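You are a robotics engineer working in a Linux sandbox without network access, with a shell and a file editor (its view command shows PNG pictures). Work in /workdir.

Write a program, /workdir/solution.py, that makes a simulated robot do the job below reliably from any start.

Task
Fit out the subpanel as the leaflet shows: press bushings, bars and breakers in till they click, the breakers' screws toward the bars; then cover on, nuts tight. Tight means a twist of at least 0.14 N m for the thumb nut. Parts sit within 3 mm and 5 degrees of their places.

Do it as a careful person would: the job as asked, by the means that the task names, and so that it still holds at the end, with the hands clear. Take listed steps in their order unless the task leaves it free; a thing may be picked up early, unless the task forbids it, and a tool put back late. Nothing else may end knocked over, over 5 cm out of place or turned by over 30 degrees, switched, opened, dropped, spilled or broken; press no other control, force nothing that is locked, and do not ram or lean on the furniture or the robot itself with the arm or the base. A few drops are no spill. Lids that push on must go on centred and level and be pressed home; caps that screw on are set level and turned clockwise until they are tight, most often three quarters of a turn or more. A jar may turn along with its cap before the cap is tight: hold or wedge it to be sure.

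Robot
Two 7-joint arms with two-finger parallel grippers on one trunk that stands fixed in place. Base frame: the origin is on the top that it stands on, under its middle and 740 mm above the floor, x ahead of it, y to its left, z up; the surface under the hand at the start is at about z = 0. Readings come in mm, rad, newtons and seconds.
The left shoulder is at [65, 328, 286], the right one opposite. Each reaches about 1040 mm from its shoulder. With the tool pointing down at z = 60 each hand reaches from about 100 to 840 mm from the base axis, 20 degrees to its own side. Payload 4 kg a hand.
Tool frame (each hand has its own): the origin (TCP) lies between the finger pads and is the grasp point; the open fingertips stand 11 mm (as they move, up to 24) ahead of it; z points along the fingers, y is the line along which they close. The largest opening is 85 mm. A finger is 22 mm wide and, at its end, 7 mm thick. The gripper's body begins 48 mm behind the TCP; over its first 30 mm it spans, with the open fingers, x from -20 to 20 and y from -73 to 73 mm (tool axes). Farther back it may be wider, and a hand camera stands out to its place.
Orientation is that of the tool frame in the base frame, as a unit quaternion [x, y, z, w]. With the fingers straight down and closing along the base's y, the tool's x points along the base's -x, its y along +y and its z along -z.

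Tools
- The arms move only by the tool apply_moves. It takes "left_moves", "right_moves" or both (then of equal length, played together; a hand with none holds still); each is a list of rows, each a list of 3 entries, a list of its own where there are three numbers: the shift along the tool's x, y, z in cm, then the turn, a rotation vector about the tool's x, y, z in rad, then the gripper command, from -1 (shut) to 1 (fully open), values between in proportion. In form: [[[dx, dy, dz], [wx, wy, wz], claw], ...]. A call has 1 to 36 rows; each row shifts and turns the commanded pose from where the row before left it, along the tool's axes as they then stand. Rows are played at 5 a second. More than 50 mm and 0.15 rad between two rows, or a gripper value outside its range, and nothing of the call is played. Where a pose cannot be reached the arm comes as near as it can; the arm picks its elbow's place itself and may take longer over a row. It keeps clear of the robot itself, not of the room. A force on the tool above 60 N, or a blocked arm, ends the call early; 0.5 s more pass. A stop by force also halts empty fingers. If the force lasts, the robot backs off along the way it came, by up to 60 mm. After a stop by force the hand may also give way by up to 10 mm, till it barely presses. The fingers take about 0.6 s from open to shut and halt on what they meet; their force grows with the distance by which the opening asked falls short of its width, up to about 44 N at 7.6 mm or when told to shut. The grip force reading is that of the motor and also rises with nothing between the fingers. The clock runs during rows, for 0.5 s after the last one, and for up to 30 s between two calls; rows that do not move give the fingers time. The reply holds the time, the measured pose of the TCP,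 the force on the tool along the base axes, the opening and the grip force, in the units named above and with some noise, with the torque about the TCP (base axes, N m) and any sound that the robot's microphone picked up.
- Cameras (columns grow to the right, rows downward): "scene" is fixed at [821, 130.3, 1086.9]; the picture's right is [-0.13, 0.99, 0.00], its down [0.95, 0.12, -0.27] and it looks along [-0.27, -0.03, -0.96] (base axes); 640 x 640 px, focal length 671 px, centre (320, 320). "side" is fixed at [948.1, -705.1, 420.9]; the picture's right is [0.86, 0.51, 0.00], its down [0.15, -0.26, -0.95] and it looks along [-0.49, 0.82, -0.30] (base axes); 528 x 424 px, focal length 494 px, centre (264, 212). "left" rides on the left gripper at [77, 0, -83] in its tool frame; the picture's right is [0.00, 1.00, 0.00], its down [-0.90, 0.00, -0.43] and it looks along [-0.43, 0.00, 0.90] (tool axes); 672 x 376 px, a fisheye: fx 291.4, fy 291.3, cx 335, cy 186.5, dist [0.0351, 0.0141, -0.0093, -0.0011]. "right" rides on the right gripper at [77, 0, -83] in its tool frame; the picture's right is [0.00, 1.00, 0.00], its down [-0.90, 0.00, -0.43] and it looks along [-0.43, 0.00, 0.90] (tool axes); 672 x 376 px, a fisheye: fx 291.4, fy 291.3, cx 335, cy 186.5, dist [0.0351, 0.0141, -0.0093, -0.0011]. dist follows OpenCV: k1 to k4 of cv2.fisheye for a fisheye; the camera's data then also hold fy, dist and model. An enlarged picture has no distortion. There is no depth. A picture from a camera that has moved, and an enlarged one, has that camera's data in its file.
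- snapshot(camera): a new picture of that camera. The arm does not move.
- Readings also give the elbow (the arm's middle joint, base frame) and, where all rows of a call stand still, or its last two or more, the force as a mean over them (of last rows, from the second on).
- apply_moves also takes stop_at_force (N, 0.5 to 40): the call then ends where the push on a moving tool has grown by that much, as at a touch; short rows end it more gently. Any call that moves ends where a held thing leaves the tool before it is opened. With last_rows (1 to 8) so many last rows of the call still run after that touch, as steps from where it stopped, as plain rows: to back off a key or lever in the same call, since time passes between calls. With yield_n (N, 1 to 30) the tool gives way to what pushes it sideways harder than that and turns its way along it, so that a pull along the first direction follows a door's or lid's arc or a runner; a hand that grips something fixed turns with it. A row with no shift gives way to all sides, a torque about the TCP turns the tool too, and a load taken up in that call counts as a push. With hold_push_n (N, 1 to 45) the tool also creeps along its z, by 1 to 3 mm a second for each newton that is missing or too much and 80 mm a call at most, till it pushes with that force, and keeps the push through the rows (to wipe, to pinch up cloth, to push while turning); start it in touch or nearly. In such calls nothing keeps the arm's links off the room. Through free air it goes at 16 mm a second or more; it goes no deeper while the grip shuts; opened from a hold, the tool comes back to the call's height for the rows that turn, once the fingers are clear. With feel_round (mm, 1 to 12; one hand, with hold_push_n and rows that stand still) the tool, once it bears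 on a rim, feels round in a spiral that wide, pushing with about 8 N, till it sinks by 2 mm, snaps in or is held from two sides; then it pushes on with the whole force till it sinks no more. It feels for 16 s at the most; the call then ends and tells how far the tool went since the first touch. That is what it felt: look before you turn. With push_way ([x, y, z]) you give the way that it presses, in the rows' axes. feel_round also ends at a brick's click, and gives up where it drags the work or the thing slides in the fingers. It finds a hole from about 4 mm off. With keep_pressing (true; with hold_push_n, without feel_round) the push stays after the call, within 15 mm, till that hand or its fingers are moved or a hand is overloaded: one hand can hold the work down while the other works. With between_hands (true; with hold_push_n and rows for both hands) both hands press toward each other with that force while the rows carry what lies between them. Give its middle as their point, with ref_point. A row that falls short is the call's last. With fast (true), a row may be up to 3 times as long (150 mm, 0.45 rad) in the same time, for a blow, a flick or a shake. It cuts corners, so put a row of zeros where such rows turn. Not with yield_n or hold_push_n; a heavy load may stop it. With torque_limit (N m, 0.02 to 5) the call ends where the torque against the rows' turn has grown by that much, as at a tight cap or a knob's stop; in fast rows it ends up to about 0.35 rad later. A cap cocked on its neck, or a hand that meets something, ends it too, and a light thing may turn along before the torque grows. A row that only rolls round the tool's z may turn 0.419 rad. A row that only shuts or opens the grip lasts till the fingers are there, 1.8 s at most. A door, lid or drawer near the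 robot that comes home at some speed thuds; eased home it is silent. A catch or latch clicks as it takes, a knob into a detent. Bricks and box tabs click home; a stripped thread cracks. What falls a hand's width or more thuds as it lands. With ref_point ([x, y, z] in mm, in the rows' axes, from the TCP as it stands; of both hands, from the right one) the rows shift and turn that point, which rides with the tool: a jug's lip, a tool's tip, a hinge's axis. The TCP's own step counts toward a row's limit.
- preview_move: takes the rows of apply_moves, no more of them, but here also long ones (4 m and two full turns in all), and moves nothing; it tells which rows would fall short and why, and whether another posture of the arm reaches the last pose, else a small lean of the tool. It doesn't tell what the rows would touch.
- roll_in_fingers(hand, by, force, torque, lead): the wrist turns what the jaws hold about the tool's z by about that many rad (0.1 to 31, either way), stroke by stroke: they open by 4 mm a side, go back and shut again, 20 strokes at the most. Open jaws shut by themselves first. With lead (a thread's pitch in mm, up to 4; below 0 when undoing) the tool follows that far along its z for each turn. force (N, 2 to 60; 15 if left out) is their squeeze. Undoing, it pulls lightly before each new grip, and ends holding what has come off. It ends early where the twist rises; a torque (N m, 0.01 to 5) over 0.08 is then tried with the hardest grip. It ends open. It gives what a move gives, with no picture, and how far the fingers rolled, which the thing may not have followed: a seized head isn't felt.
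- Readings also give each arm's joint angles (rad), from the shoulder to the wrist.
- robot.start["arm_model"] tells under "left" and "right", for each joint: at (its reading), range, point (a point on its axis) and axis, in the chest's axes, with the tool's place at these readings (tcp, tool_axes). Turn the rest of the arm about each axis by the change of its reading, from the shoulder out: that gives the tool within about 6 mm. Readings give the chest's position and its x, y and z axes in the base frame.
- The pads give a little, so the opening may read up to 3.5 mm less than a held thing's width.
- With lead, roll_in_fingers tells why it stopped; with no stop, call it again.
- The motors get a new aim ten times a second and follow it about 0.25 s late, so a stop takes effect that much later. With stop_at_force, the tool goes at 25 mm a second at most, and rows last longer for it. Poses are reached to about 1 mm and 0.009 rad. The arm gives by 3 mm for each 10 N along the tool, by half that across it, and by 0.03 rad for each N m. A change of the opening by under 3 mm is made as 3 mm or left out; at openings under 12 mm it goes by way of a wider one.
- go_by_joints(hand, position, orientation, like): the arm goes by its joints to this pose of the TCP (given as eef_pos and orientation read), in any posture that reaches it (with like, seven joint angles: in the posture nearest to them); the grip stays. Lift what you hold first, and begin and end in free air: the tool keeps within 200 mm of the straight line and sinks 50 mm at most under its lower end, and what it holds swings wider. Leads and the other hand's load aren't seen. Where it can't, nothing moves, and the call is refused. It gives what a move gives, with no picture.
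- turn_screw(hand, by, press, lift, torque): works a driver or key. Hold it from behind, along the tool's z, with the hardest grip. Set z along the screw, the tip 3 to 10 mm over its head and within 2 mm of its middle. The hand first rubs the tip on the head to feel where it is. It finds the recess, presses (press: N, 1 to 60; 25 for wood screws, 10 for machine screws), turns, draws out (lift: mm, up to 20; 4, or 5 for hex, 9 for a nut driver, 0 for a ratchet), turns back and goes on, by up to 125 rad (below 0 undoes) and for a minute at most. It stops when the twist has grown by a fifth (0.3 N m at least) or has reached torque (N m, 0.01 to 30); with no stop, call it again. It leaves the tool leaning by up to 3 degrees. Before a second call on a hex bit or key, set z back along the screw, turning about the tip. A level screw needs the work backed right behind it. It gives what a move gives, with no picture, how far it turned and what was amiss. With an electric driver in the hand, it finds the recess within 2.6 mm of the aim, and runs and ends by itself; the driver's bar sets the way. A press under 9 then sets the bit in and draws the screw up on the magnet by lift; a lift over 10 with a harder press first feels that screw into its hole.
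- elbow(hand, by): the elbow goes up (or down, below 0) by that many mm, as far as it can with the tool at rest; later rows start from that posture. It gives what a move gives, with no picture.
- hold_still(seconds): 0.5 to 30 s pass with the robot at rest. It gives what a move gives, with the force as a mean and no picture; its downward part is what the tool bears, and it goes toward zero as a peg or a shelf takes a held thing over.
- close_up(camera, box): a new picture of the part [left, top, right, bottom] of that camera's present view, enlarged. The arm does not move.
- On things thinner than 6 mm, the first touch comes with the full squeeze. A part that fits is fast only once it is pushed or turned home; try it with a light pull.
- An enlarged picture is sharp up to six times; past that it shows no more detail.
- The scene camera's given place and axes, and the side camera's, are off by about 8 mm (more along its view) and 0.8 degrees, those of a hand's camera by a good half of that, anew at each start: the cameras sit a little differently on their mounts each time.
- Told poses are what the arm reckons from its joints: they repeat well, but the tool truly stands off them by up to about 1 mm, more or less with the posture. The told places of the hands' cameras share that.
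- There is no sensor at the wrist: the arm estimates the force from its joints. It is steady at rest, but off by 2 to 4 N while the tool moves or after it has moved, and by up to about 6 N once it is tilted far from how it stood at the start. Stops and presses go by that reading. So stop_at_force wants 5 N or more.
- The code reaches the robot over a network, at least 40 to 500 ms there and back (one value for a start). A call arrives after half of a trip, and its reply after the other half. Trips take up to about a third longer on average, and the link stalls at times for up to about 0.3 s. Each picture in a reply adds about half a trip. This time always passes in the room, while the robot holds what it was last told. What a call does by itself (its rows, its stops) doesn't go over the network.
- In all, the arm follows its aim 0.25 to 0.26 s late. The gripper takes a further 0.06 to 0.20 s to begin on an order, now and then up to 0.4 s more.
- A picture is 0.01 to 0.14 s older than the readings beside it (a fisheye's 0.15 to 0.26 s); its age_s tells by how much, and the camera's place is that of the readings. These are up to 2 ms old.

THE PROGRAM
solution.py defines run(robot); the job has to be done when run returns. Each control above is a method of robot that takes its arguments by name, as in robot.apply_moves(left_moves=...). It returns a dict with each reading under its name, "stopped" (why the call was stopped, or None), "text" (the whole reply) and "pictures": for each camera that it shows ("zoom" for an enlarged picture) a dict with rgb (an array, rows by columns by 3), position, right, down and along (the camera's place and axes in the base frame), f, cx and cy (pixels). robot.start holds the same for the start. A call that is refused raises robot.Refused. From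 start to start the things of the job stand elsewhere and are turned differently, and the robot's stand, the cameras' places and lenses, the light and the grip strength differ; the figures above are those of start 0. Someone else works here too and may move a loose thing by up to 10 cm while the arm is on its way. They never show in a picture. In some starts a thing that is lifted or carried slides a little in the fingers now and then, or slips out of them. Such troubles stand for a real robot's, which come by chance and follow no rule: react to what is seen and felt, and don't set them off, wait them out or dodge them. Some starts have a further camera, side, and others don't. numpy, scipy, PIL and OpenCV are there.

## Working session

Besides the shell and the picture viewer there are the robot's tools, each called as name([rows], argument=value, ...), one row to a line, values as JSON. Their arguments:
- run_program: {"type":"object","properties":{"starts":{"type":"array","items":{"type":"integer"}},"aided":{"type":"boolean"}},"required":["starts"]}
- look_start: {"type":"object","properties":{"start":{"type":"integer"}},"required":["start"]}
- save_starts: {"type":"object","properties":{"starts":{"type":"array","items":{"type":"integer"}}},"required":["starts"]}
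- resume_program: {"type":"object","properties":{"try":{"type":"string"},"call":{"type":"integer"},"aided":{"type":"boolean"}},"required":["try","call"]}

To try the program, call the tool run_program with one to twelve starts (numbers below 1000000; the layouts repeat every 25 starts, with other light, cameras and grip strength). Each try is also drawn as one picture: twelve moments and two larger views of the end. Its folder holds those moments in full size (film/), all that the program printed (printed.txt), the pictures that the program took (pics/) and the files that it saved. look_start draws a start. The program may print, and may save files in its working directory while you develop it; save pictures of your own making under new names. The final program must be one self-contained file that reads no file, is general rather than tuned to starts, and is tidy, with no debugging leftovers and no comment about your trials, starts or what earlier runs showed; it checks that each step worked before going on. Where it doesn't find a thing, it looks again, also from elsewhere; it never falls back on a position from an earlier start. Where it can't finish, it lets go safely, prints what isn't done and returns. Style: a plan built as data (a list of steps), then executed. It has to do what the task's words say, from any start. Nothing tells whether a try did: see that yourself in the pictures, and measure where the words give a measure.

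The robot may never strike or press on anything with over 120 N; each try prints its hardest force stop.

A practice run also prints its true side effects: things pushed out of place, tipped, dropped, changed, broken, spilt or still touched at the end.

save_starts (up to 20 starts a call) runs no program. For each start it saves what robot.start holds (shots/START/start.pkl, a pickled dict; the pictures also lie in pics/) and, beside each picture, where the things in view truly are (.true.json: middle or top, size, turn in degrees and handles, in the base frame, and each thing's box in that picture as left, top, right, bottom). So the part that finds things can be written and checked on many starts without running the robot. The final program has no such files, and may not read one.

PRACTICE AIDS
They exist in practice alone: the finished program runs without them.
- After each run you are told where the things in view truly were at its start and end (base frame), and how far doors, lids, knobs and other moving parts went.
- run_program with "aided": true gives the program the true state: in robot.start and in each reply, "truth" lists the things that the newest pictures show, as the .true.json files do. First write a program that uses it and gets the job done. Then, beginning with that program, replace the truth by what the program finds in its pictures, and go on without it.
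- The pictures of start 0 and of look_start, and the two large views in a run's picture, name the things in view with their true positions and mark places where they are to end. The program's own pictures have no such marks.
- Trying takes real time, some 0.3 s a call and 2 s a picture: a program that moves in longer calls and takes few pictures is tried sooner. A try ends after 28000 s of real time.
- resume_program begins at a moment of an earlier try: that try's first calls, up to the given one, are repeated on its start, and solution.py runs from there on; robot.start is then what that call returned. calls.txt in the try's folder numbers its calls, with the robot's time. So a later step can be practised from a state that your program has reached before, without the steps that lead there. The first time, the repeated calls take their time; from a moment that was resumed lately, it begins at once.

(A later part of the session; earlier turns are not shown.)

```bash
cd /workdir; cat dev/src/c_vision.py dev/src/d_arms.py
```

```text
# ---------------------------------------------------------------- fitting shapes to pictures

def told_frame(picture):
    return pose(picture["position"], turn(turn_of(np.c_[picture["right"], picture["down"], picture["along"]])))


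class View:
    """One pinhole picture.  `mounts` holds the correction of each camera's told place."""

    def __init__(self, camera, picture, mounts, screens=()):
        self.camera, self.mounts, self.screens = camera, mounts, list(screens)
        self.told = told_frame(picture)
        self.focal, self.centre = float(picture["f"]), np.array([picture["cx"], picture["cy"]], float) - 0.5
        self.rgb = picture["rgb"]
        self.size = np.array(self.rgb.shape[1::-1])
        self.tones = cv2.GaussianBlur(np.log(self.rgb.astype(np.float32) + 40), (0, 0), 0.8)
        self.brightness = np.log(np.percentile(self.rgb[::4, ::4].mean(2), 70) + 10)
        self.unexplained = np.ones(self.rgb.shape[:2], np.uint8)

    @property
    def frame(self):
        return self.told @ self.mounts[self.camera]

    def project(self, points):
        local = carry(inverse(self.frame), points)
        depth = np.maximum(local[..., 2], 1.0)
        return self.centre + self.focal * local[..., :2] / depth[..., None], depth

    def pass_over(self, things):
        """Keeps searches from being drawn to the edges of these things."""
        self.unexplained[:] = 1
        for shape, frame, _ in things:
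            pixels, depth = self.project(carry(frame, shape.corners))
            if depth.min() > 20:
                hull = cv2.convexHull(np.round(pixels).astype(np.int32))
                cv2.fillConvexPoly(self.unexplained, hull, 0)
                cv2.polylines(self.unexplained, [hull], True, 0, int(4 * self.focal / depth.mean()) + 1)

    def shows(self, points, others=(), border=4):
        pixels, _ = self.project(points)
        seen = ((pixels > border) & (pixels < self.size - 1 - border)).all(1)
        eye = self.frame[:3, 3]
        for shape, frame, margin in self.screens + list(others):
            index = np.flatnonzero(seen)
            seen[index] = ~shape.hides(frame, eye, points[index], margin)
        return seen


def sample(image, pixels):
    grid = pixels.reshape(len(pixels), -1, 2).astype(np.float32)
    values = cv2.remap(image, grid, None, cv2.INTER_LINEAR, borderMode=cv2.BORDER_REPLICATE)
    return values.reshape(pixels.shape[:-1] + image.shape[2:])


def visible_edges(view, shape, frame, others=()):
    """Indices of the edge samples that the view can show."""
    index = shape.edges_seen_from(carry(inverse(frame), view.frame[:3, 3]))
    return index[view.shows(carry(frame, shape.points[index]), others)]


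def match_edges(view, shape, frame, index, reach):
    """Looks across each sample for the picture's edge, `reach` mm at most to either side.

    Gives the points, the direction in which each is measured, its offset in mm and its strength.
    """
    points = carry(frame, shape.points[index])
    pixels, depth = view.project(points)
    along = unit(view.project(points + 0.1 * shape.tangents[index] @ frame[:3, :3].T)[0] - pixels)
    across = along[:, ::-1] * [-1, 1]
    scale = view.focal / np.median(depth)
    span = max(reach * scale, 1.5)
    steps = np.arange(-int(span) - 3, int(span) + 4)
    width = max(1.0, 0.7 * scale) * np.array([-1, 0, 1])
    grid = (pixels[:, None, None] + steps[:, None, None] * across[:, None, None]
            + width[:, None] * along[:, None, None])
    profile = sample(view.tones, grid).mean(2)
    slope = np.linalg.norm(profile[:, 2:] - profile[:, :-2], axis=2)
    before, middle, after = slope[:, :-2], slope[:, 1:-1], slope[:, 2:]
    offsets = steps[2:-2] + np.clip((after - before) / (4 * middle - 2 * after - 2 * before + 1e-6), -0.5, 0.5)
    strength = np.where((middle >= before) & (middle > after), middle ** 2 / (middle ** 2 + 0.08 ** 2), 0)
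    best = np.arange(len(index)), (strength * np.exp(-2 * (offsets / span) ** 2)).argmax(1)
    local = np.c_[across, -(across * (pixels - view.centre)).sum(1) / view.focal]
    return points, local @ view.frame[:3, :3].T, offsets[best] * depth / view.focal, strength[best]


def weights(offsets, strength, reach):
    return strength / (1 + (offsets / (0.4 * reach)) ** 2) ** 2


def nudged(frame, pivot, step):
    return pose(pivot + step[:3]) @ spin(step[3:]) @ pose(-pivot) @ frame


def fit(shape, frame, view, reaches, spread, others=(), expected=None, axes=np.eye(3)):
    """Moves the shape onto the picture's edges.

    `spread` tells how far it may stray from the expected frame, in three shifts and three turns along `axes`.
    """
    expected = frame if expected is None else expected
    basis = np.kron(np.eye(2), axes)
    prior = basis @ np.diag(1 / np.square(spread)) @ basis.T
    for count, reach in enumerate(reaches):
        if count % 3 == 0:
            index = visible_edges(view, shape, frame, others)
        pivot = carry(frame, shape.middle)
        normal = prior.copy()
        pull = prior @ np.r_[carry(expected, shape.middle) - pivot, cv2.Rodrigues(expected[:3, :3] @ frame[:3, :3].T)[0].ravel()]
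        if len(index) > 3:
            points, ways, offsets, strength = match_edges(view, shape, frame, index, reach)
            rates = np.c_[ways, np.cross(points - pivot, ways)]
            weighted = rates * weights(offsets, strength, reach)[:, None] / (0.4 + 0.3 * reach) ** 2
            normal += weighted.T @ rates
            pull += weighted.T @ offsets
        frame = nudged(frame, pivot, np.linalg.solve(normal, pull))
    return frame


def agreement(shape, frame, view, others=(), reach=1.5):
    """The share of the visible edge samples that lie on edges of the picture, and their number.

    Samples on the silhouette count double.
    """
    index = visible_edges(view, shape, frame, others)
    if len(index) <= 3:
        return 0.0, 0
    _, _, offsets, strength = match_edges(view, shape, frame, index, reach)
    sight = carry(inverse(frame), view.frame[:3, 3]) - shape.points[index]
    weight = 1 + ((shape.left[index] * sight).sum(1) * (shape.right[index] * sight).sum(1) < 0)
    return weight @ (strength * np.exp(-(1.5 * offsets / reach) ** 2)) / (weight.sum() + 4), len(index)


def edge_maps(view, plane, half, cell):
    """How much each cell of a square in the plane looks like an edge, for twelve directions."""
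    steps = np.arange(-half, half + 1) * cell
    grid = np.stack([*np.meshgrid(steps, steps), np.zeros((len(steps), len(steps)))], -1)
    pixels, depth = view.project(carry(plane, grid))
    blurred = cv2.GaussianBlur(view.tones, (0, 0), max(0.3, 0.4 * cell * view.focal / depth[half, half]))
    flat = sample(blurred, pixels)
    dx, dy = cv2.Sobel(flat, -1, 1, 0, scale=0.25), cv2.Sobel(flat, -1, 0, 1, scale=0.25)
    xx, yy, xy = (dx * dx).sum(2), (dy * dy).sum(2), (dx * dy).sum(2)
    total = xx + yy + 1e-9
    inside = ((pixels > 1) & (pixels < view.size - 2)).all(2)
    strength = total / (total + 0.12 ** 2) * inside * sample(view.unexplained, pixels)
    maps = [strength * ((xx * s * s + yy * c * c - 2 * xy * s * c) / total) ** 5
            for s, c in zip(np.sin(np.arange(12) * np.pi / 12), np.cos(np.arange(12) * np.pi / 12))]
    return [(50 * (each + cv2.dilate(each, np.ones((3, 3))))).astype(np.uint16) for each in maps]


def search(view, shape, guesses, plane, reach, cell, count):
    """Slides each guessed frame over the plane, `reach` mm each way; gives the frames that match best."""
    eye, half, margin = carry(inverse(plane), view.frame[:3, 3]), int(reach / cell), int(1.5 * shape.radius / cell) + 3
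    maps, side, peaks = edge_maps(view, plane, half + margin, cell), 2 * half + 1, []
    window = np.ones((2 * min(6, int(0.2 * shape.radius / cell) + 1) + 1,) * 2)

    def flattened(points):
        return (eye + (points - eye) * (eye[2] / (eye[2] - points[:, 2:])))[:, :2] / cell

    for guess in guesses:
        index, local = shape.edges_seen_from(carry(inverse(guess), view.frame[:3, 3])), inverse(plane) @ guess
        index = index[::len(index) // 130 + 1]
        spots = flattened(carry(local, shape.points[index]))
        ways = flattened(carry(local, shape.points[index] + shape.tangents[index])) - spots
        bins = np.round(np.arctan2(ways[:, 1], ways[:, 0]) * 12 / np.pi).astype(int) % 12
        score = np.zeros((side, side), np.uint16)
        for (x, y), way in zip(np.clip(np.round(spots).astype(int) + margin, 0, 2 * margin).tolist(), bins):
            score += maps[way][y:y + side, x:x + side]
        rows, columns = np.nonzero((score == cv2.dilate(score, window)) & (score > 5 * len(index)))
        for k in np.argsort(score[rows, columns])[:-count - 1:-1]:
            shift = plane[:3, :2] @ [columns[k] - half, rows[k] - half] * cell
            peaks.append((score[rows[k], columns[k]] / 100 / (len(index) + 8), shift, guess))
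    best = []
    for score, shift, guess in sorted(peaks, key=lambda peak: -peak[0])[:40 * count]:
        rivals = [other for _, moved, other in best if np.linalg.norm(moved - shift) < 0.4 * shape.radius]
        if len(best) < count and len(rivals) < 4 and all(gap(guess, other)[1] > 0.4 for other in rivals):
            best.append((score, shift, guess))
    return [(score, shifted(guess, shift)) for score, shift, guess in best]


def turned_about(shape, rest, place, step, span=2 * np.pi):
    """Frames that have the shape's middle over the place and its foot on it, turned step by step."""
    height = -((shape.corners - shape.middle) @ rest[2]).min()
    return [pose(place + Z * height, turn(Z * yaw) @ rest) @ pose(-shape.middle) for yaw in np.arange(0, span - 1e-6, step)]


def nearer_and_farther(view, shape, frame, offsets):
    sight = unit(carry(frame, shape.middle) - view.frame[:3, 3])
    return [shifted(frame, sight * offset) for offset in offsets]


def best_fit(shape, starts, view, reaches, spread, **options):
    """The best agreement and its frame, of the fits from several starts."""
    frames = [fit(shape, start, view, reaches, spread, **options) for start in starts]
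    scores = [agreement(shape, frame, view, options.get("others", ()), max(reaches[-1], 1.5))[0] for frame in frames]
    return max(scores), frames[np.argmax(scores)]


def sight_panel(view, rough):
    """The panel's frame as an uncalibrated picture shows it."""
    guesses = [frame for yaw in (-3, -1.5, 0, 1.5, 3)
               for frame in nearer_and_farther(view, PANEL.shape, rough @ spin(Z * yaw * DEG), (-16, -12, -8, -4, 0, 4, 8, 12, 16))]
    frame = search(view, PANEL.shape, guesses, shifted(rough, Z * 20), 45, 1.5, 1)[0][1]
    for offsets in ((-6, -3, 0, 3, 6), (-3, 0, 3)):
        score, frame = best_fit(PANEL.shape, nearer_and_farther(view, PANEL.shape, frame, offsets), view,
                                (6, 5, 4, 3, 3, 2, 2, 1.5, 1), (30, 30, 30, 0.02, 0.02, 0.1))
    return score, frame


def patch_tones(view, shape, frame, others=()):
    """Label, redness, blueness and brightness of each marked point that the view shows."""
    points, normals = carry(frame, shape.patches[:, :3]), shape.patches[:, 3:] @ frame[:3, :3].T
    eye = view.frame[:3, 3]
    seen = ((unit(eye - points) * normals).sum(1) > 0.25) & view.shows(points, [(shape, frame, 0.0), *others])
    if not seen.any():
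        return shape.labels[seen], np.zeros((0, 3))
    red, green, blue = np.log(np.exp(sample(view.tones, view.project(points[seen])[0])) - 30).T
    return shape.labels[seen], np.c_[red - green, blue - green, (red + green + blue) / 3 - view.brightness]
# ---------------------------------------------------------------- the arms

HANDS = ("left", "right")
OTHER = {"left": "right", "right": "left"}
SIDE = {"left": 1, "right": -1}
FINGERS_DOWN = np.diag([-1.0, 1.0, -1.0])
ROW_MM, ROW_RAD, HIGH = 45.0, 0.14, 350.0


class Arm:
    """The joints of one arm: where they put the tool, and how they follow it."""

    def __init__(self, start, hand):
        model = start["arm_model"][hand]
        chest = pose(start["chest position"], np.array(start["chest axes"]).T)
        self.zero, self.range = np.array(model["at"]), np.array(model["range"])
        self.points, self.axes = carry(chest, model["point"]), unit(np.array(model["axis"])) @ chest[:3, :3].T
        self.tool = chest @ pose(model["tcp"], turn(turn_of(np.array(model["tool_axes"]).T)))
        self.twists = np.zeros((7, 4, 4))
        for twist, point, axis in zip(self.twists, self.points, self.axes):
            twist[:3, :3] = np.cross(np.eye(3), axis)
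            twist[:3, 3] = -twist[:3, :3] @ point
        self.squares = self.twists @ self.twists
        self.shoulder = np.r_[self.points[0, :2], self.points[1, 2]]

    def chain(self, angles):
        """The tool's frame, and a point and the direction of each joint's axis."""
        change = (angles - self.zero)[:, None, None]
        moves = np.eye(4) + np.sin(change) * self.twists + (1 - np.cos(change)) * self.squares
        for k in range(1, 7):
            moves[k] = moves[k - 1] @ moves[k]
        points = (moves[:, :3, :3] @ self.points[..., None])[..., 0] + moves[:, :3, 3]
        return moves[6] @ self.tool, points, (moves[:, :3, :3] @ self.axes[..., None])[..., 0]

    def follow(self, angles, goal, raise_elbow=False, rounds=4):
        """The joint angles after the tool has gone to the goal, or None if it does not get there."""
        angles = np.array(angles, float)
        for _ in range(rounds):
            tool, points, axes = self.chain(angles)
            error = np.r_[(goal[:3, 3] - tool[:3, 3]) / 1000, cv2.Rodrigues(goal[:3, :3] @ tool[:3, :3].T)[0].ravel()]
            if np.abs(error).max() < 2e-3 and not (raise_elbow and abs(angles[2]) > 0.03):
                return angles
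            arms = (tool[:3, 3] - points) / 1000
            linear = axes[:, [1, 2, 0]] * arms[:, [2, 0, 1]] - axes[:, [2, 0, 1]] * arms[:, [1, 2, 0]]
            rates = np.vstack([linear.T, axes.T] + [np.eye(7)[2]] * raise_elbow)
            error = np.r_[error, [-angles[2]] * raise_elbow]
            change = rates.T @ np.linalg.solve(rates @ rates.T + 1e-5 * np.eye(len(rates)), error)
            angles += change * min(1.0, 0.5 / (np.abs(change).max() + 1e-9))
        return None

    def slack(self, angles):
        """How far the joints are from their ends and the elbow from being straight."""
        return min((angles - self.range[:, 0]).min(), (self.range[:, 1] - angles).min(), angles[3] - 0.3)

    def posture(self, goal):
        """The joint angles that reach the goal with the elbow up, or None."""
        wrist = goal[:3, 3] - 309.5 * goal[:3, 2] - self.shoulder
        if not 235 < np.linalg.norm(wrist) < 730:
            return None
        angles = np.array([0, 0.5, 0, 1.5, 0, 1.1, 0])
        tool = self.chain(angles)[0]
        angles[0] = self.axes[0, 2] * (heading(wrist) - heading(tool[:3, 3] - self.shoulder))
        tool, _, axes = self.chain(angles)
        angles[6] = swing_and_twist(tool, goal)[1] * np.sign(axes[6] @ tool[:3, 2])
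        angles = self.follow(angles, goal, True, 14)
        return None if angles is None else (angles + np.pi) % (2 * np.pi) - np.pi

    def links(self, angles):
        """Blocks round the upper arm and the forearm."""
        points = self.chain(angles)[1]
        ends = np.r_[np.linspace(points[1], points[3], 6)[1:], np.linspace(points[3], points[5], 5)[1:]]
        return np.c_[ends, np.full((len(ends), 3), 48.0), np.tile(np.eye(3).ravel(), (len(ends), 1))]


def swing_and_twist(start, goal):
    """The least turn that brings one z onto the other, and the roll about z that is then left."""
    swing = swing_between(start[:3, 2], goal[:3, 2])
    return swing, heading((turn(swing) @ start[:3, :3]).T @ goal[:3, 0])


def fingers_down(place, yaw):
    """The tool pointing down, with its x, the camera's side, toward `yaw`."""
    return pose(place, turn(Z * (yaw + np.pi)) @ FINGERS_DOWN)


def line(start, goal, step=ROW_MM):
    distance, angle = gap(start, goal)
    count = int(max(distance / step, angle / ROW_RAD)) + 1
    rotation = turn_of(inverse(start) @ goal)
    return [pose(start[:3, 3] + share * (goal - start)[:3, 3], start[:3, :3] @ turn(share * rotation))
            for share in np.arange(1, count + 1) / count]


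def arc(start, goal, centre, height, long_way):
    """Up to a height, round the centre and down again, turning the tool on the level stretch."""
    ends = [shifted(frame, Z * max(0.0, height - frame[2, 3])) for frame in (start, goal)]
    swing, twist = swing_and_twist(*ends)
    twist -= long_way * 2 * np.pi * np.sign(twist)
    a, b = (np.r_[np.linalg.norm(p[:2] - centre[:2]), heading(p - centre), p[2]] for p in (ends[0][:3, 3], ends[1][:3, 3]))
    length = np.linalg.norm((b - a) * [1, max(a[0], b[0]), 1])
    count = int(max(length / ROW_MM, np.hypot(np.linalg.norm(swing), twist) / ROW_RAD)) + 1
    frames = line(start, ends[0]) if ends[0][2, 3] > start[2, 3] else []
    for share in np.arange(1, count + 1) / count:
        radius, angle, z = a + share * (b - a)
        frames.append(pose((centre[0] + radius * np.cos(angle), centre[1] + radius * np.sin(angle), z),
                           turn(share * swing) @ start[:3, :3] @ turn(share * twist * Z)))
    return frames + (line(ends[1], goal) if ends[1][2, 3] > goal[2, 3] else [])


class Trouble(Exception):
    """A step did not go as it should; it may work when tried afresh."""


class Rig:
    """The robot's calls, in frames and millimetres."""

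    def __init__(self, robot):
        self.robot, self.reading = robot, robot.start
        self.arms = {hand: Arm(robot.start, hand) for hand in HANDS}
        self.asked, self.clicks = {hand: 85.0 for hand in HANDS}, 0

    def call(self, name, **arguments):
        try:
            reply = getattr(self.robot, name)(**arguments)
        except self.robot.Refused as refusal:
            raise Trouble(f"{name} was refused: {refusal}") from None
        if "left_eef_pos" in reply:
            self.reading = reply
            self.clicks += "snap" in reply["text"].partition("heard")[2]
        return reply

    def tool(self, hand):
        return pose(self.reading[f"{hand}_eef_pos"], Rotation.from_quat(self.reading[f"{hand}_orientation"]).as_matrix())

    def joints(self, hand):
        return np.array(self.reading[f"{hand}_joint angles"])

    def width(self, hand):
        return self.reading[f"{hand}_grip_width"]

    def force(self, hand):
        return np.array(self.reading[f"{hand}_contact_force"])

    def blocks(self, hand):
        return np.r_[hand_shape(round(self.width(hand))).blocks(self.tool(hand)), self.arms[hand].links(self.joints(hand))]

    def play(self, hand, frames, opening=None, **options):
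        """Moves the tool through the frames; gives the last reply."""
        if opening is not None:
            self.asked[hand] = float(np.clip(opening, 0, 85))
        before, rows = self.tool(hand), []
        for frame in frames:
            step = inverse(before) @ frame
            rows.append([list(step[:3, 3] / 10), list(turn_of(step)), self.asked[hand] / 42.5 - 1])
            before = frame
        for first in range(0, len(rows), 36):
            reply = self.call("apply_moves", **{f"{hand}_moves": rows[first:first + 36]}, **options)
            if reply["stopped"]:
                break
        return reply

    def go(self, hand, goal, opening=None, step=ROW_MM, **options):
        return self.play(hand, line(self.tool(hand), goal, step), opening, **options)

    def grip(self, hand, opening):
        return self.play(hand, [self.tool(hand)], opening)

    def by_joints(self, hand, goal, like):
        return self.call("go_by_joints", hand=hand, position=list(goal[:3, 3]), like=list(like),
                         orientation=list(Rotation.from_matrix(goal[:3, :3]).as_quat()))

    def route(self, hand, goal, body, obstacles):
        """The cheapest free way to the goal, as stretches between which the elbow is raised."""
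        arm, start = self.arms[hand], self.tool(hand)
        needed = min(25.0, distances(np.r_[body(start), body(goal)], obstacles).min() - 2)
        ways = [arc(start, goal, arm.shoulder, height, long_way)
                for height in (0, 190, 260, 350) for long_way in (False, True)]
        for frames in sorted(ways, key=len):
            angles, stretches = self.joints(hand), [[]]
            checked = (frame for before, after in zip([start] + frames, frames) for frame in line(before, after, 25))
            if any(distances(body(frame), obstacles).min() < needed for frame in checked):
                continue
            for before, frame in zip([start] + frames, frames):
                after = arm.follow(angles, frame)
                if after is None or arm.slack(after) < 0.04 or abs(after[2] * np.sin(after[1])) > 0.5:
                    angles = arm.follow(angles, before, True, 14)
                    after = None if angles is None else arm.follow(angles, frame)
                    stretches.append([])
                if after is None or arm.slack(after) < 0.03 or distances(arm.links(after), obstacles).min() < 0:
                    break
                angles = after
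                stretches[-1].append(frame)
            else:
                return stretches
        return None

    def travel(self, hand, goal, body, obstacles, opening=None):
        """Takes a free way to the goal; failing that, the arm changes its posture high above the bench."""
        stretches = self.route(hand, goal, body, obstacles)
        if stretches is None:
            start, high = (shifted(frame, Z * (HIGH + 30 - frame[2, 3])) for frame in (self.tool(hand), goal))
            like = self.arms[hand].posture(high)
            if like is None:
                raise Trouble(f"the {hand} hand has no free way")
            self.sure(self.go(hand, start))
            self.sure(self.by_joints(hand, high, like))
            stretches = self.route(hand, goal, body, obstacles)
            if stretches is None:
                raise Trouble(f"the {hand} hand has no free way down")
        for number, frames in enumerate(stretches):
            if number:
                self.call("elbow", hand=hand, by=300)
            if frames:
                self.sure(self.play(hand, frames, opening))
        self.settle(hand, goal, 3.0)

    def settle(self, hand, goal, within=0.4):
        """Corrects what the tool still stands off the goal."""
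        for _ in range(3):
            distance, angle = gap(self.tool(hand), goal)
            if max(distance, 100 * angle) < within:
                return
            self.sure(self.go(hand, goal))
        if gap(self.tool(hand), goal)[0] > within + 2:
            raise Trouble(f"the {hand} hand does not reach its aim")

    @staticmethod
    def sure(reply):
        if reply["stopped"]:
            raise Trouble(reply["stopped"])
```

```bash
cd /workdir; cat dev/src/e_cameras.py dev/src/f_finding.py dev/src/g_world.py
```

```text
# ---------------------------------------------------------------- the cameras

class Cameras:
    """Takes enlarged pictures of places in the room."""

    def __init__(self, rig):
        self.rig, self.lenses = rig, rig.robot.start["pictures"]
        self.mounts = {camera: np.eye(4) for camera in ("scene", *HANDS)}
        self.seats = {hand: inverse(rig.tool(hand)) @ told_frame(self.lenses[hand]) for hand in HANDS}

    def frame(self, camera):
        told = self.rig.tool(camera) @ self.seats[camera] if camera in HANDS else told_frame(self.lenses[camera])
        return told @ self.mounts[camera]

    def pixels(self, camera, points):
        lens, local = self.lenses[camera], carry(inverse(self.frame(camera)), points)
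        angle = np.arctan2(np.linalg.norm(local[:, :2], axis=1), local[:, 2])
        radius = np.tan(angle)
        if lens.get("model") == "fisheye":
            radius = angle * np.polyval([*lens["dist"][::-1], 1], angle ** 2)
        return [lens["cx"], lens["cy"]] + lens["f"] * radius[:, None] * unit(local[:, :2])

    def overview(self):
        return View("scene", self.rig.call("snapshot", camera="scene")["pictures"]["scene"], self.mounts)

    def look(self, camera, points):
        """A picture that just takes in the points, as far as the camera sees them."""
        size = np.array(self.lenses[camera]["rgb"].shape[1::-1])
        pixels = np.clip(self.pixels(camera, points), 0, size)
        half = np.clip(np.ptp(pixels, axis=0).max() / 2, size.max() / 12, size.min() / 2)
        centre = np.clip((pixels.min(0) + pixels.max(0)) / 2, half, size - half)
        reply = self.rig.call("close_up", camera=camera, box=[int(v) for v in np.r_[centre - half, centre + half]])
        screens = [(hand_shape(round(self.rig.width(hand)), hand != camera), self.rig.tool(hand), 2.0)
                   for hand in HANDS]
        return View(camera, reply["pictures"]["zoom"], self.mounts, screens)

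    def aim(self, hand, target, distance, axes):
        """The tool's frame, with these axes, that has the target in the middle of the hand's picture."""
        return pose(target - axes @ carry(self.seats[hand], distance * Z), axes)

    def align(self, hand, sightings):
        """Sets the camera's mount so that all its sightings of the panel agree; gives the panel's frame."""
        def misfit(values):
            mount, panel = as_frame(values[:6]), sightings[0][1] @ as_frame(values[6:])
            errors = [as_six(inverse(panel) @ told @ mount @ inverse(told) @ seen) for told, seen in sightings]
            return np.r_[np.ravel(errors / np.array([0.4, 0.4, 0.6, 0.003, 0.003, 0.002])),
                         values[:6] / [6, 6, 6, 0.01, 0.01, 0.01], panel[2, 3] - BOARD_TOP, panel[2, :2] / 0.002]

        solution = least_squares(misfit, np.zeros(12))
        if np.abs(solution.fun).max() > 6:
            raise Trouble(f"the {hand} camera's pictures of the panel disagree")
        self.mounts[hand] = as_frame(solution.x[:6])
        return sightings[0][1] @ as_frame(solution.x[6:])
# ---------------------------------------------------------------- finding parts

HUES = {"red": (0, 0.5), "coral": (-33, 0.33), "orange": (-42, 0.45), "brass": (-75, 0.3),
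        "green": (-152, 0.2), "blue": (132, 0.28)}
SHADES = {"black": (-3, -0.35), "grey": (-0.7, 0.2), "white": (0, 2), "silver": (-0.6, 2),
          "dull": (-3, -0.1)}
LEANS = [turn(16 * DEG * (np.cos(way) * X + np.sin(way) * Y)) for way in np.arange(8) * np.pi / 4]
FAMILIES = sorted({kind.shape: [other for other in KINDS.values() if other.shape is kind.shape]
                   for kind in KINDS.values()}.values(), key=lambda kinds: -kinds[0].shape.radius)


@dataclass(eq=False)
class Part:
    kind: Kind
    frame: np.ndarray
    score: float = 0.0

    @property
    def middle(self):
        return carry(self.frame, self.kind.shape.middle)

    @property
    def corners(self):
        return carry(self.frame, self.kind.shape.corners)

    @property
    def blocks(self):
        return self.kind.shape.blocks(self.frame)

    @property
    def screen(self):
        return self.kind.shape, self.frame, 0.5

    def distance(self, other):
        return distances(self.blocks, other.blocks).min()


def likeness(colour, tones):
    """How well each tone matches the colour, from 0 to 1."""
    chroma = np.hypot(tones[:, 0], tones[:, 1])
    if colour in HUES:
        hue, least = HUES[colour]
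        off = np.angle((tones[:, 0] + 1j * tones[:, 1]) * np.exp(-1j * hue * DEG))
        return np.exp(-(off / (30 * DEG)) ** 4) / (1 + (0.75 * least / (chroma + 1e-6)) ** 6)
    low, high = SHADES[colour]
    off = np.maximum(0, np.maximum(low - tones[:, 2], tones[:, 2] - high))
    return np.exp(-(off / 0.4) ** 2) / (1 + (chroma / 0.25) ** 6)


def judged(kinds, frame, view, others):
    """A part of each of the kinds, which share one shape, scored by its edges and its colours."""
    shape = kinds[0].shape
    edges, count = agreement(shape, frame, view, others, 1.5 * shape.grain)
    edges *= min(1, 2.5 * count / (1 + len(shape.edges_seen_from(carry(inverse(frame), view.frame[:3, 3])))))
    labels, tones = patch_tones(view, shape, frame, others)
    parts = []
    for kind in kinds:
        score = edges
        for label, colour in kind.colours.items():
            found = np.sort(likeness(colour, tones[labels == label]))
            match = (found[len(found) // 3:].sum() + 0.25) / (len(found) - len(found) // 3 + 0.3)
            score *= 1 - (0.15 if label == "metal" else 0.6) * (1 - match)
        parts.append(Part(kind, frame, score))
    return parts


def family(kind):
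    return next(kinds for kinds in FAMILIES if kind in kinds)


def likeliest(parts, before):
    """The best of the parts, where one like the earlier sighting is given the benefit of the doubt."""
    return max(parts, key=lambda part: part.score * (1.2 if part.kind is before.kind else 1)
               * (1.1 if gap(part.frame, before.frame)[1] < 1 else 1))


def levelled(kind, frame):
    """The number of the rest nearest to the frame, and the frame tipped into that rest."""
    ups = [frame[:3, :3] @ rest[2] for rest, _ in kind.rests]
    number = int(np.argmax([up[2] for up in ups]))
    middle = carry(frame, kind.shape.middle)
    return number, pose(middle, turn(swing_between(ups[number], Z))) @ pose(-middle) @ frame


def refined(kinds, rough, view, floor, others, reach=12):
    """Parts of these kinds that the view shows near a rough frame, the likeliest first."""
    kind, eye, close = kinds[0], view.frame[:3, 3], view.camera in HANDS
    shape, middle, level = kind.shape, carry(rough, kind.shape.middle), levelled(kind, rough)[1]

    def fitted(frame, reaches, lean):
        height, rise = carry(frame, shape.corners)[:, 2].min() - floor(kind, carry(frame, shape.middle)), 8
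        if not close or abs(height) < 4:
            sight = unit(carry(frame, shape.middle) - eye)
            frame, rise = shifted(frame, sight * height / -sight[2]), 0.3
        return fit(shape, frame, view, np.multiply(reaches, shape.grain), (10, 10, rise, lean, lean, 0.2), others)

    def starts(frame, tilts):
        yaws = (0,) if kind.turns > 2 else np.array([-5, 0, 5]) * shape.grain / shape.radius
        turned = [pose(middle, tilt @ turn(Z * yaw)) @ pose(-middle) @ frame for tilt, yaw in product(tilts, yaws)]
        guesses = [moved for guess in turned for moved in nearer_and_farther(view, shape, guess, (-15, 0, 15) if close else (0,))]
        return [found for _, found in search(view, shape, guesses, pose(middle), reach, 1.5 * shape.grain, 1)]

    trials, parts = [(frame, 0.002) for frame in starts(level, [UPRIGHT]) + [level] * close], []
    if kind.leans:
        trials += [(frame, 0.15) for frame in starts(level, LEANS) + starts(rough, [UPRIGHT])]
    for frame, lean in trials:
        frame = fitted(fitted(frame, (4, 4, 3), lean), (3, 3, 2), lean)
        for twin in [np.eye(4)] + [spin(Z * np.pi)] * ("metal" in kind.colours):
            for part in judged(kinds, fitted(frame @ twin, (2.5, 2, 1.5, 1.2), lean), view, others):
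                part.score *= 1 - lean * (0.25 if close else 0.7)
                parts.append(part)
    return sorted(parts, key=lambda part: -part.score)


def sightings(kinds, areas, floor, others, count):
    """Likely parts of these kinds, the likeliest first.  An area is a view, a frame on the board and a reach."""
    kind, shape, peaks = kinds[0], kinds[0].shape, []
    for view, centre, reach in areas:
        place = np.r_[centre[:2, 3], floor(kind, centre[:3, 3])]
        guesses = [frame for rest, span in kind.rests
                   for frame in turned_about(shape, centre[:3, :3] @ rest, place, 6 * shape.grain / shape.radius, span)]
        plane = pose(carry(guesses[-1], shape.middle), centre[:3, :3])
        for score, frame in search(view, shape, guesses, plane, reach, 2 * shape.grain, count):
            peaks.append((score + max(part.score for part in judged(kinds, frame, view, others)), frame, view))
    chosen = []
    for _, frame, view in sorted(peaks, key=lambda peak: -peak[0]):
        middle = carry(frame, shape.middle)
        near = [other for other, _ in chosen if np.linalg.norm(carry(other, shape.middle) - middle) < 0.5 * shape.radius]
        if len(chosen) < count and len(near) < 2 + kind.leans:
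            chosen.append((frame, view))
    return sorted((part for frame, view in chosen for part in refined(kinds, frame, view, floor, others)),
                  key=lambda part: -part.score)
# ---------------------------------------------------------------- what is known of the bench

TILE = 118.0
NEAR_TILES = list(product((-270, -50, 170, 390), (-155, 70)))
FAR_TILES = [(x, y) for x, y in product((-490, -270, -50, 170, 390, 610), (-155, 70, 295)) if (x, y) not in NEAR_TILES]


class World:
    """The panel, the parts that are in it and the things that lie about."""

    def __init__(self, rig, cameras):
        self.rig, self.cameras = rig, cameras
        self.bench = self.panel = None
        self.loose, self.ghosts, self.seats = [], [], []
        stand = Shape(1e3).block(-65, 65, -65, 65, 0, 900)
        for x, y, _ in (arm.shoulder for arm in rig.arms.values()):
            stand.block(x - 50, x + 50, y - 50, y + 50, 0, 190)
        self.stand = stand.done().blocks(np.eye(4))

    def things(self, without=None):
        seated = [Part(kind, self.panel @ seat) for kind, seat in self.seats]
        return [Part(PANEL, self.panel)] + seated + [part for part in self.loose if part is not without]

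    def screens(self, without=None):
        return [thing.screen for thing in self.things(without)]

    def obstacles(self, without=None):
        """Blocks round everything; the bench is set a little lower, since fingertips work close above it."""
        if self.bench is None:
            return np.r_[self.stand, BENCH.blocks(pose(Z * 280))]
        blocks = [self.stand, BENCH.blocks(shifted(self.bench, -Z * 1.5))]
        for thing in self.things(without):
            blocks.append(thing.blocks)
            blocks[-1][:, 3:6] += 12 * (thing.kind.name == "leaflet")
        return np.concatenate(blocks)

    def floor(self, kind, point):
        """The height at which a thing of this kind would lie there."""
        x, y, _ = carry(inverse(self.bench), point)
        if kind.name == "leaflet" or not (abs(x) < 360 and -220 < y < 120):
            return 0.0
        if abs(x) < 122 and abs(y) < 97:
            covered = any(seated.name == "cover" for seated, _ in self.seats)
            return BOARD_TOP + (RIM + 2 if covered else SLOT_FLOOR if abs(y) < 40 else FLOOR)
        return BOARD_TOP + 12 * (kind.name == "cover")

    def missing(self, kind):
        return kind.count - sum(thing.kind is kind for thing in self.things())

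    def admit(self, parts, least):
        """Takes on those of the parts that are likely enough, still missing and not within another thing."""
        for part in parts:
            part.score *= 0.75 ** sum(np.linalg.norm(part.middle - ghost) < 15 for ghost in self.ghosts)
        for part in sorted(parts, key=lambda part: -part.score):
            if part.score > least and self.missing(part.kind) > 0 and all(
                    part.distance(thing) > -6 for thing in self.things() if part.kind.name != "leaflet"):
                self.loose.append(part)

    def find(self, families, areas, least, in_panel=False):
        """Searches the areas for what is missing of these families, large things first."""
        for kinds in families:
            kinds = [kind for kind in kinds if self.missing(kind) > 0]
            if kinds:
                chosen, screens = areas(kinds[0]), self.screens()
                for view, _, _ in chosen:
                    view.pass_over(screens[in_panel:] + [(edge, self.bench, 0) for edge in BENCH_EDGES])
                count = 4 + 3 * sum(map(self.missing, kinds)) + 16 * in_panel
                self.admit(sightings(kinds, chosen, self.floor, screens, count), least)

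    def survey(self, wanted):
        """Brings the list of loose things up to date from the scene camera; the arms must be out of its way."""
        overview = lru_cache(None)(self.cameras.overview)

        @lru_cache(None)
        def tile(x, y):
            return self.cameras.look("scene", carry(self.bench, rectangle(x, x, y, y, 20, -TILE - 47)))

        def view_of(kind, x, y):
            return overview() if kind.shape.radius > 80 else tile(x, y)

        def areas(tiles):
            return lambda kind: [(view_of(kind, x, y), self.bench @ pose((x, y, 0)), TILE) for x, y in (
                NEAR_TILES + FAR_TILES if kind.shape.radius > 80 else tiles)]

        earlier = []
        for part in self.loose:
            place = carry(inverse(self.bench), part.middle)[:2]
            view = view_of(part.kind, *min(NEAR_TILES + FAR_TILES, key=lambda centre: np.abs(place - centre).max()))
            earlier.append(self.checked(part, view))
        self.loose = []
        self.admit(earlier, 0.4)
        for least in (0.52, 0.42, 0.32):
            self.find(FAMILIES, areas(NEAR_TILES), least)
        if not any(part.kind is wanted and part.score > 0.42 for part in self.loose):
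            doubtful = [part for part in self.loose if part.kind is wanted]
            self.loose = [part for part in self.loose if part.kind is not wanted]
            self.find([[wanted]], areas(FAR_TILES), 0.42)
            self.find([[wanted]], lambda kind: [(view_of(kind, 0, 0), self.bench, TILE)], 0.42, True)
            self.admit(doubtful, 0)

    def checked(self, part, view):
        """The part with its score in a new scene picture; it keeps its frame unless it has shifted."""
        shape, screens = part.kind.shape, self.screens(part)
        if view.shows(part.corners + Z * 3, screens).mean() < 0.25:
            return part
        frame = fit(shape, part.frame, view, np.multiply((4, 3, 2, 2, 1.5), shape.grain), (4, 4, 0.5, 0.02, 0.02, 0.05), screens)
        seen = judged([part.kind], frame, view, screens)[0]
        if np.linalg.norm(seen.middle - part.middle) < 3:
            seen.frame = part.frame
        return seen

    def inspect(self, hand, target):
        """Measures the target and its neighbours with the hand's camera."""
        view = self.cameras.look(hand, ball(target.middle, target.kind.shape.radius + 45))
        neighbours = [part for part in self.loose if part is not target and part.kind.leans and part.distance(target) < 28]
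        for part in [target] + neighbours:
            found = refined(family(part.kind), part.frame, view, self.floor, self.screens(part), 14 if part is target else 6)
            best = likeliest(found, part)
            if best.score > (0.33 if part is target else 0.5):
                part.kind, part.frame, part.score = best.kind, best.frame, best.score
            elif part is target:
                self.forget(target)
                raise Trouble(f"the {target.kind.name} is not where it was seen")

    def forget(self, part):
        self.loose.remove(part)
        self.ghosts.append(part.middle)

    def measure_panel(self, hand, screens=()):
        """Sets the panel's frame to what this hand's camera shows."""
        view = self.cameras.look(hand, carry(self.panel, PANEL.shape.corners))
        score, frame = best_fit(PANEL.shape, [self.panel @ pose(step) for step in ball(0 * Z, 2.5)[[0, 1, 3, 4]]], view,
                                (4, 3, 3, 2, 1.5, 1.5, 1, 1), (5, 5, 2, 0.003, 0.003, 0.02), expected=self.panel,
                                others=self.screens()[1:] + list(screens))
        if score < 0.45:
            raise Trouble("the panel is not seen clearly")
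        self.panel = frame
```

```bash
cd /workdir; cat dev/src/h_planning.py
```

```text
# ---------------------------------------------------------------- choosing grips

LOOK_BACK, HOVER, STANDOFF, STEEPEST = 90.0, 70.0, 50.0, 48 * DEG


@dataclass(eq=False)
class Grip:
    """The tool's frame in the frame of the part that it holds."""
    kind: Kind
    frame: np.ndarray
    width: float
    seats: bool
    cost: float = 0.0

    def hand(self, tool, wider=0.0):
        return hand_shape(round(min(85, self.width + wider), 1)).blocks(tool)

    def part(self, tool):
        return Part(self.kind, tool @ inverse(self.frame))

    def body(self, tool):
        return np.r_[self.hand(tool), self.part(tool).blocks]


@lru_cache(None)
def grips(kind):
    """Every way to take a part of this kind without touching it elsewhere."""
    found, solid = [], kind.shape.blocks(np.eye(4))
    for clamp, step, side, back in product(kind.clamps, range(24), (1, -1), (0, 2.5, 5)):
        approach = turn(clamp.axis * step * 15 * DEG) @ (X if clamp.axis[2] else -Z)
        place = clamp.centre + approach * (clamp.depth - back - fingertip(clamp.width))
        frame = pose(place, np.c_[np.cross(side * clamp.axis, approach), side * clamp.axis, approach])
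        grip = Grip(kind, frame, clamp.width, clamp.seats, 0.4 * back + 0.3 * min(step % 6, -step % 6))
        if distances(grip.hand(frame, 2), solid, 1).min() > -0.3:
            found.append(grip)
    return found


@dataclass(eq=False)
class Move:
    """Where a hand is to go with a grip, and how wide it opens there."""
    cost: float
    hand: str
    tool: np.ndarray
    grip: Grip
    wider: float = 0.0
    part: Part = None
    taker: Grip = None

    @property
    def opening(self):
        return min(85.0, self.grip.width + self.wider)


def cheapest(options, judge, limit=np.inf):
    """The best move of options that come as a least cost and the judge's arguments."""
    best = None
    for least, *arguments in sorted(options, key=lambda option: option[0]):
        if least >= (best.cost if best else limit):
            break
        move = judge(*arguments)
        if move:
            move.cost += least
            best = move if best is None or move.cost < best.cost else best
    return best


def tightness(room, wanted):
    return 3 * max(0.0, 1 - room / wanted) ** 2


class Planner:
    """Plans how a part gets to its seat, for the bench as it now stands.  `failures` are tool frames to avoid."""

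    def __init__(self, rig, world, step, failures):
        self.rig, self.world, self.step, self.failures = rig, world, step, failures
        self.obstacles = world.obstacles()
        self.seating, self.handing, self.setting_down, self.free_spots = (
            lru_cache(None)(method) for method in (self.seating, self.handing, self.setting_down, self.free_spots))

    def strain(self, hand, *tools):
        """The cost of the arm's postures for these frames, the first of which is where it works."""
        arm, slack = self.rig.arms[hand], 1.0
        for tool in tools:
            angles = arm.posture(tool)
            if angles is None or arm.slack(angles) < 0.12 or distances(arm.links(angles), self.obstacles, 10).min() < 10:
                return None
            slack = min(slack, arm.slack(angles))
        failed = sum(distance < 15 and angle < 0.4 for distance, angle in (gap(tools[0], tool) for tool in self.failures))
        return tightness(slack, 0.6) + 3 * failed

    def detour(self, hand, tool):
        distance, angle = gap(self.rig.tool(hand), tool)
        return 0.001 * distance + 0.15 * angle + 0.6 * (distance > 130 or angle > 0.2)

    def lowering(self, hand, grip, tool, obstacles, least):
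        """The move that brings a held part straight down to the tool's frame and lets it go, or None."""
        for wider in (10, 6):
            stations = [grip.hand(shifted(tool, Z * up), more) for up in (0, 15, 35) for more in (0, wider)]
            room = distances(np.concatenate(stations), obstacles, 4).min()
            if room > (1.5 if wider > 6 else least):
                strain = self.strain(hand, tool, shifted(tool, Z * HOVER))
                return None if strain is None else Move(strain + tightness(room, 4), hand, tool, grip, wider)
        return None

    def seating(self, hand, grip):
        if not grip.seats or grip.kind is not self.step.kind or tilt_of(grip.frame) > self.step.steepest:
            return None
        tools = [self.world.panel @ self.step.seat @ same @ grip.frame for same in grip.kind.symmetries]
        return cheapest([(6 * tilt_of(tool) + self.detour(hand, tool), tool) for tool in tools],
                        lambda tool: self.lowering(hand, grip, tool, self.obstacles, 0.0))

    def handing(self, hand, grip):
        """The move that offers the part to the other hand, which can then seat it; or None."""
        def judge(taker):
            given = [grip.hand(grip.frame)] + [grip.hand(backed(grip.frame, back), 12) for back in (0, 25)]
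            taken = [taker.hand(taker.frame)] + [taker.hand(backed(taker.frame, back), 14) for back in (0, 25, STANDOFF)]
            room = min(distances(given[0], np.concatenate(taken), 10).min(), distances(np.concatenate(given), taken[0], 10).min())
            seating = self.seating(OTHER[hand], taker) if room > 2.5 else None
            move = self.meeting(hand, grip, taker) if seating else None
            if move:
                move.cost += seating.cost + tightness(room, 10)
            return move

        if grip.kind is not self.step.kind:
            return None
        return cheapest([(taker.cost, taker) for taker in grips(grip.kind) if taker.seats and taker.frame[2, 2] < -0.9
                         and taker.frame[:3, 2] @ grip.frame[:3, 2] < 0.55], judge)

    def meeting(self, hand, grip, taker):
        """Where two hands with these grips can meet, low over the board and beside the panel."""
        across = unit(grip.frame[:3, 2] - taker.frame[:3, 2])
        down = unit(grip.frame[:3, 2] + taker.frame[:3, 2] + 1e-3 * np.cross(across, taker.frame[:3, 1]))
        down = unit(down - across * (down @ across))

        def judge(place, yaw):
            way = turn(Z * yaw) @ Y * -SIDE[hand]
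            frame = pose(place, np.c_[-Z, way, np.cross(-Z, way)] @ np.c_[down, across, np.cross(down, across)].T)
            giver, receiver = (frame @ pose(-grip.kind.shape.middle) @ each.frame for each in (grip, taker))
            if distances(np.r_[grip.body(giver), taker.hand(receiver, 14)], self.obstacles, 20).min() < 20:
                return None
            strains = (self.strain(hand, giver, backed(giver, 70)), self.strain(OTHER[hand], receiver, backed(receiver, STANDOFF)))
            return None if None in strains else Move(sum(strains), hand, giver, grip, 12, taker=taker)

        places = [(cost + rise / 100, carry(self.world.bench, (x, y, 120 + rise))) for rise in (0, 50) for cost, x, y in (
            (0, 230, -70), (0.2, 230, 30), (0.3, -240, -40), (0.6, 60, -160), (0.7, -80, -160), (2, 0, 0))]
        return cheapest([(cost + abs(yaw), place, yaw) for cost, place in places for yaw in (0, -0.45, 0.45)], judge, 3.0)

    def free_spots(self, kind):
        """Places on the board with room all round, the roomiest first."""
        spots = np.array(list(product(np.arange(-310, 311, 20), np.arange(-170, 71, 20), [0])), float)
        spots, half = carry(self.world.bench, spots), 0.75 * kind.shape.radius
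        cubes = np.c_[spots + Z * 35, np.tile([half, half, 30, *self.world.bench[:3, :3].ravel()], (len(spots), 1))]
        room = distances(cubes, np.r_[self.world.stand, self.obstacles[len(self.world.stand) + len(BENCH.boxes):]], 45)
        chosen = []
        for k in np.argsort(-room, kind="stable"):
            if room[k] > 4 and all(np.linalg.norm(spots[k] - spot) > 70 for _, spot in chosen):
                chosen.append((tightness(room[k], 40), spots[k]))
        return chosen[:8]

    def setting_down(self, hand, grip):
        """The move that lays the part on a free spot, upright if the grip allows it; or None."""
        kind, options = grip.kind, []
        for (number, (rest, _)), (cost, spot) in product(enumerate(kind.rests), self.free_spots(kind)):
            for frame in turned_about(kind.shape, rest, spot, 30 * DEG):
                tool = frame @ grip.frame
                if tilt_of(tool) < STEEPEST:
                    options.append((cost + 3 * bool(number) + tilt_of(tool) + self.detour(hand, tool), tool))
        return cheapest(options, lambda tool: self.lowering(hand, grip, tool, self.obstacles, 1.0))

    def finishing(self, hand, grip):
        """What it costs to go on from a grip, or None where nothing can be done with it."""
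        for extra, method in ((0, self.seating), (4, self.handing), (16, self.setting_down)):
            move = method(hand, grip)
            if move:
                return extra + move.cost
        return None

    def picking(self, parts, hands=HANDS):
        """The best move to take one of the parts, or None."""
        around = {part: self.world.obstacles(part) for part in parts}
        screens = {part: self.world.screens(part) for part in parts}

        def judge(part, hand, grip, tool):
            rooms = {wider: distances(np.concatenate([grip.hand(tool)] + [
                grip.hand(backed(tool, back), wider) for back in (0, 18, 45, LOOK_BACK)]), around[part], 5).min() for wider in (16, 9)}
            cost, wider = min((tightness(room, 5) + (wider < 16), wider) for wider, room in rooms.items())
            strain = self.strain(hand, tool, backed(tool, LOOK_BACK), shifted(tool, Z * 80)) if rooms[wider] > 0.7 else None
            finish = None if strain is None else self.finishing(hand, grip)
            if finish is None:
                return None
            eye, top = carry(backed(tool, LOOK_BACK), (77, 0, -83)), part.corners + Z * 3
            hidden = np.any([shape.hides(frame, eye, top) for shape, frame, _ in screens[part]], 0).mean()
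            return Move(cost + strain + finish - least_finish(grip) + 3 * hidden, hand, tool, grip, wider, part)

        def least_finish(grip):
            direct = grip.seats and grip.kind is self.step.kind and tilt_of(grip.frame) <= self.step.steepest
            return 6 * tilt_of(grip.frame) if direct else 4 if grip.kind is self.step.kind else 16

        options = []
        for part in parts:
            for same, grip in product(part.kind.symmetries[:12 if part.kind.turns > 2 else 1], grips(part.kind)):
                tool = part.frame @ same @ grip.frame
                if tilt_of(tool) < STEEPEST:
                    cost = grip.cost + 2 * tilt_of(tool) + least_finish(grip) + 8 * max(0, 0.55 - part.score)
                    options += [(cost + self.detour(hand, tool), part, hand, grip, tool) for hand in hands]
        return cheapest(options, judge)

    def next_pick(self):
        """A part for the step, or else one that is in the way of it."""
        wanted = [part for part in self.world.loose if part.kind is self.step.kind]
        if not wanted:
            raise Trouble(f"no {self.step.kind.name} is seen")
        move = self.picking(wanted) or self.picking(
            [part for part in self.world.loose if part.kind.clamps and part.kind.shape.radius < 80
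             and part not in wanted and min(map(part.distance, wanted)) < 25])
        if move is None:
            raise Trouble(f"no {self.step.kind.name} can be taken")
        return move
```

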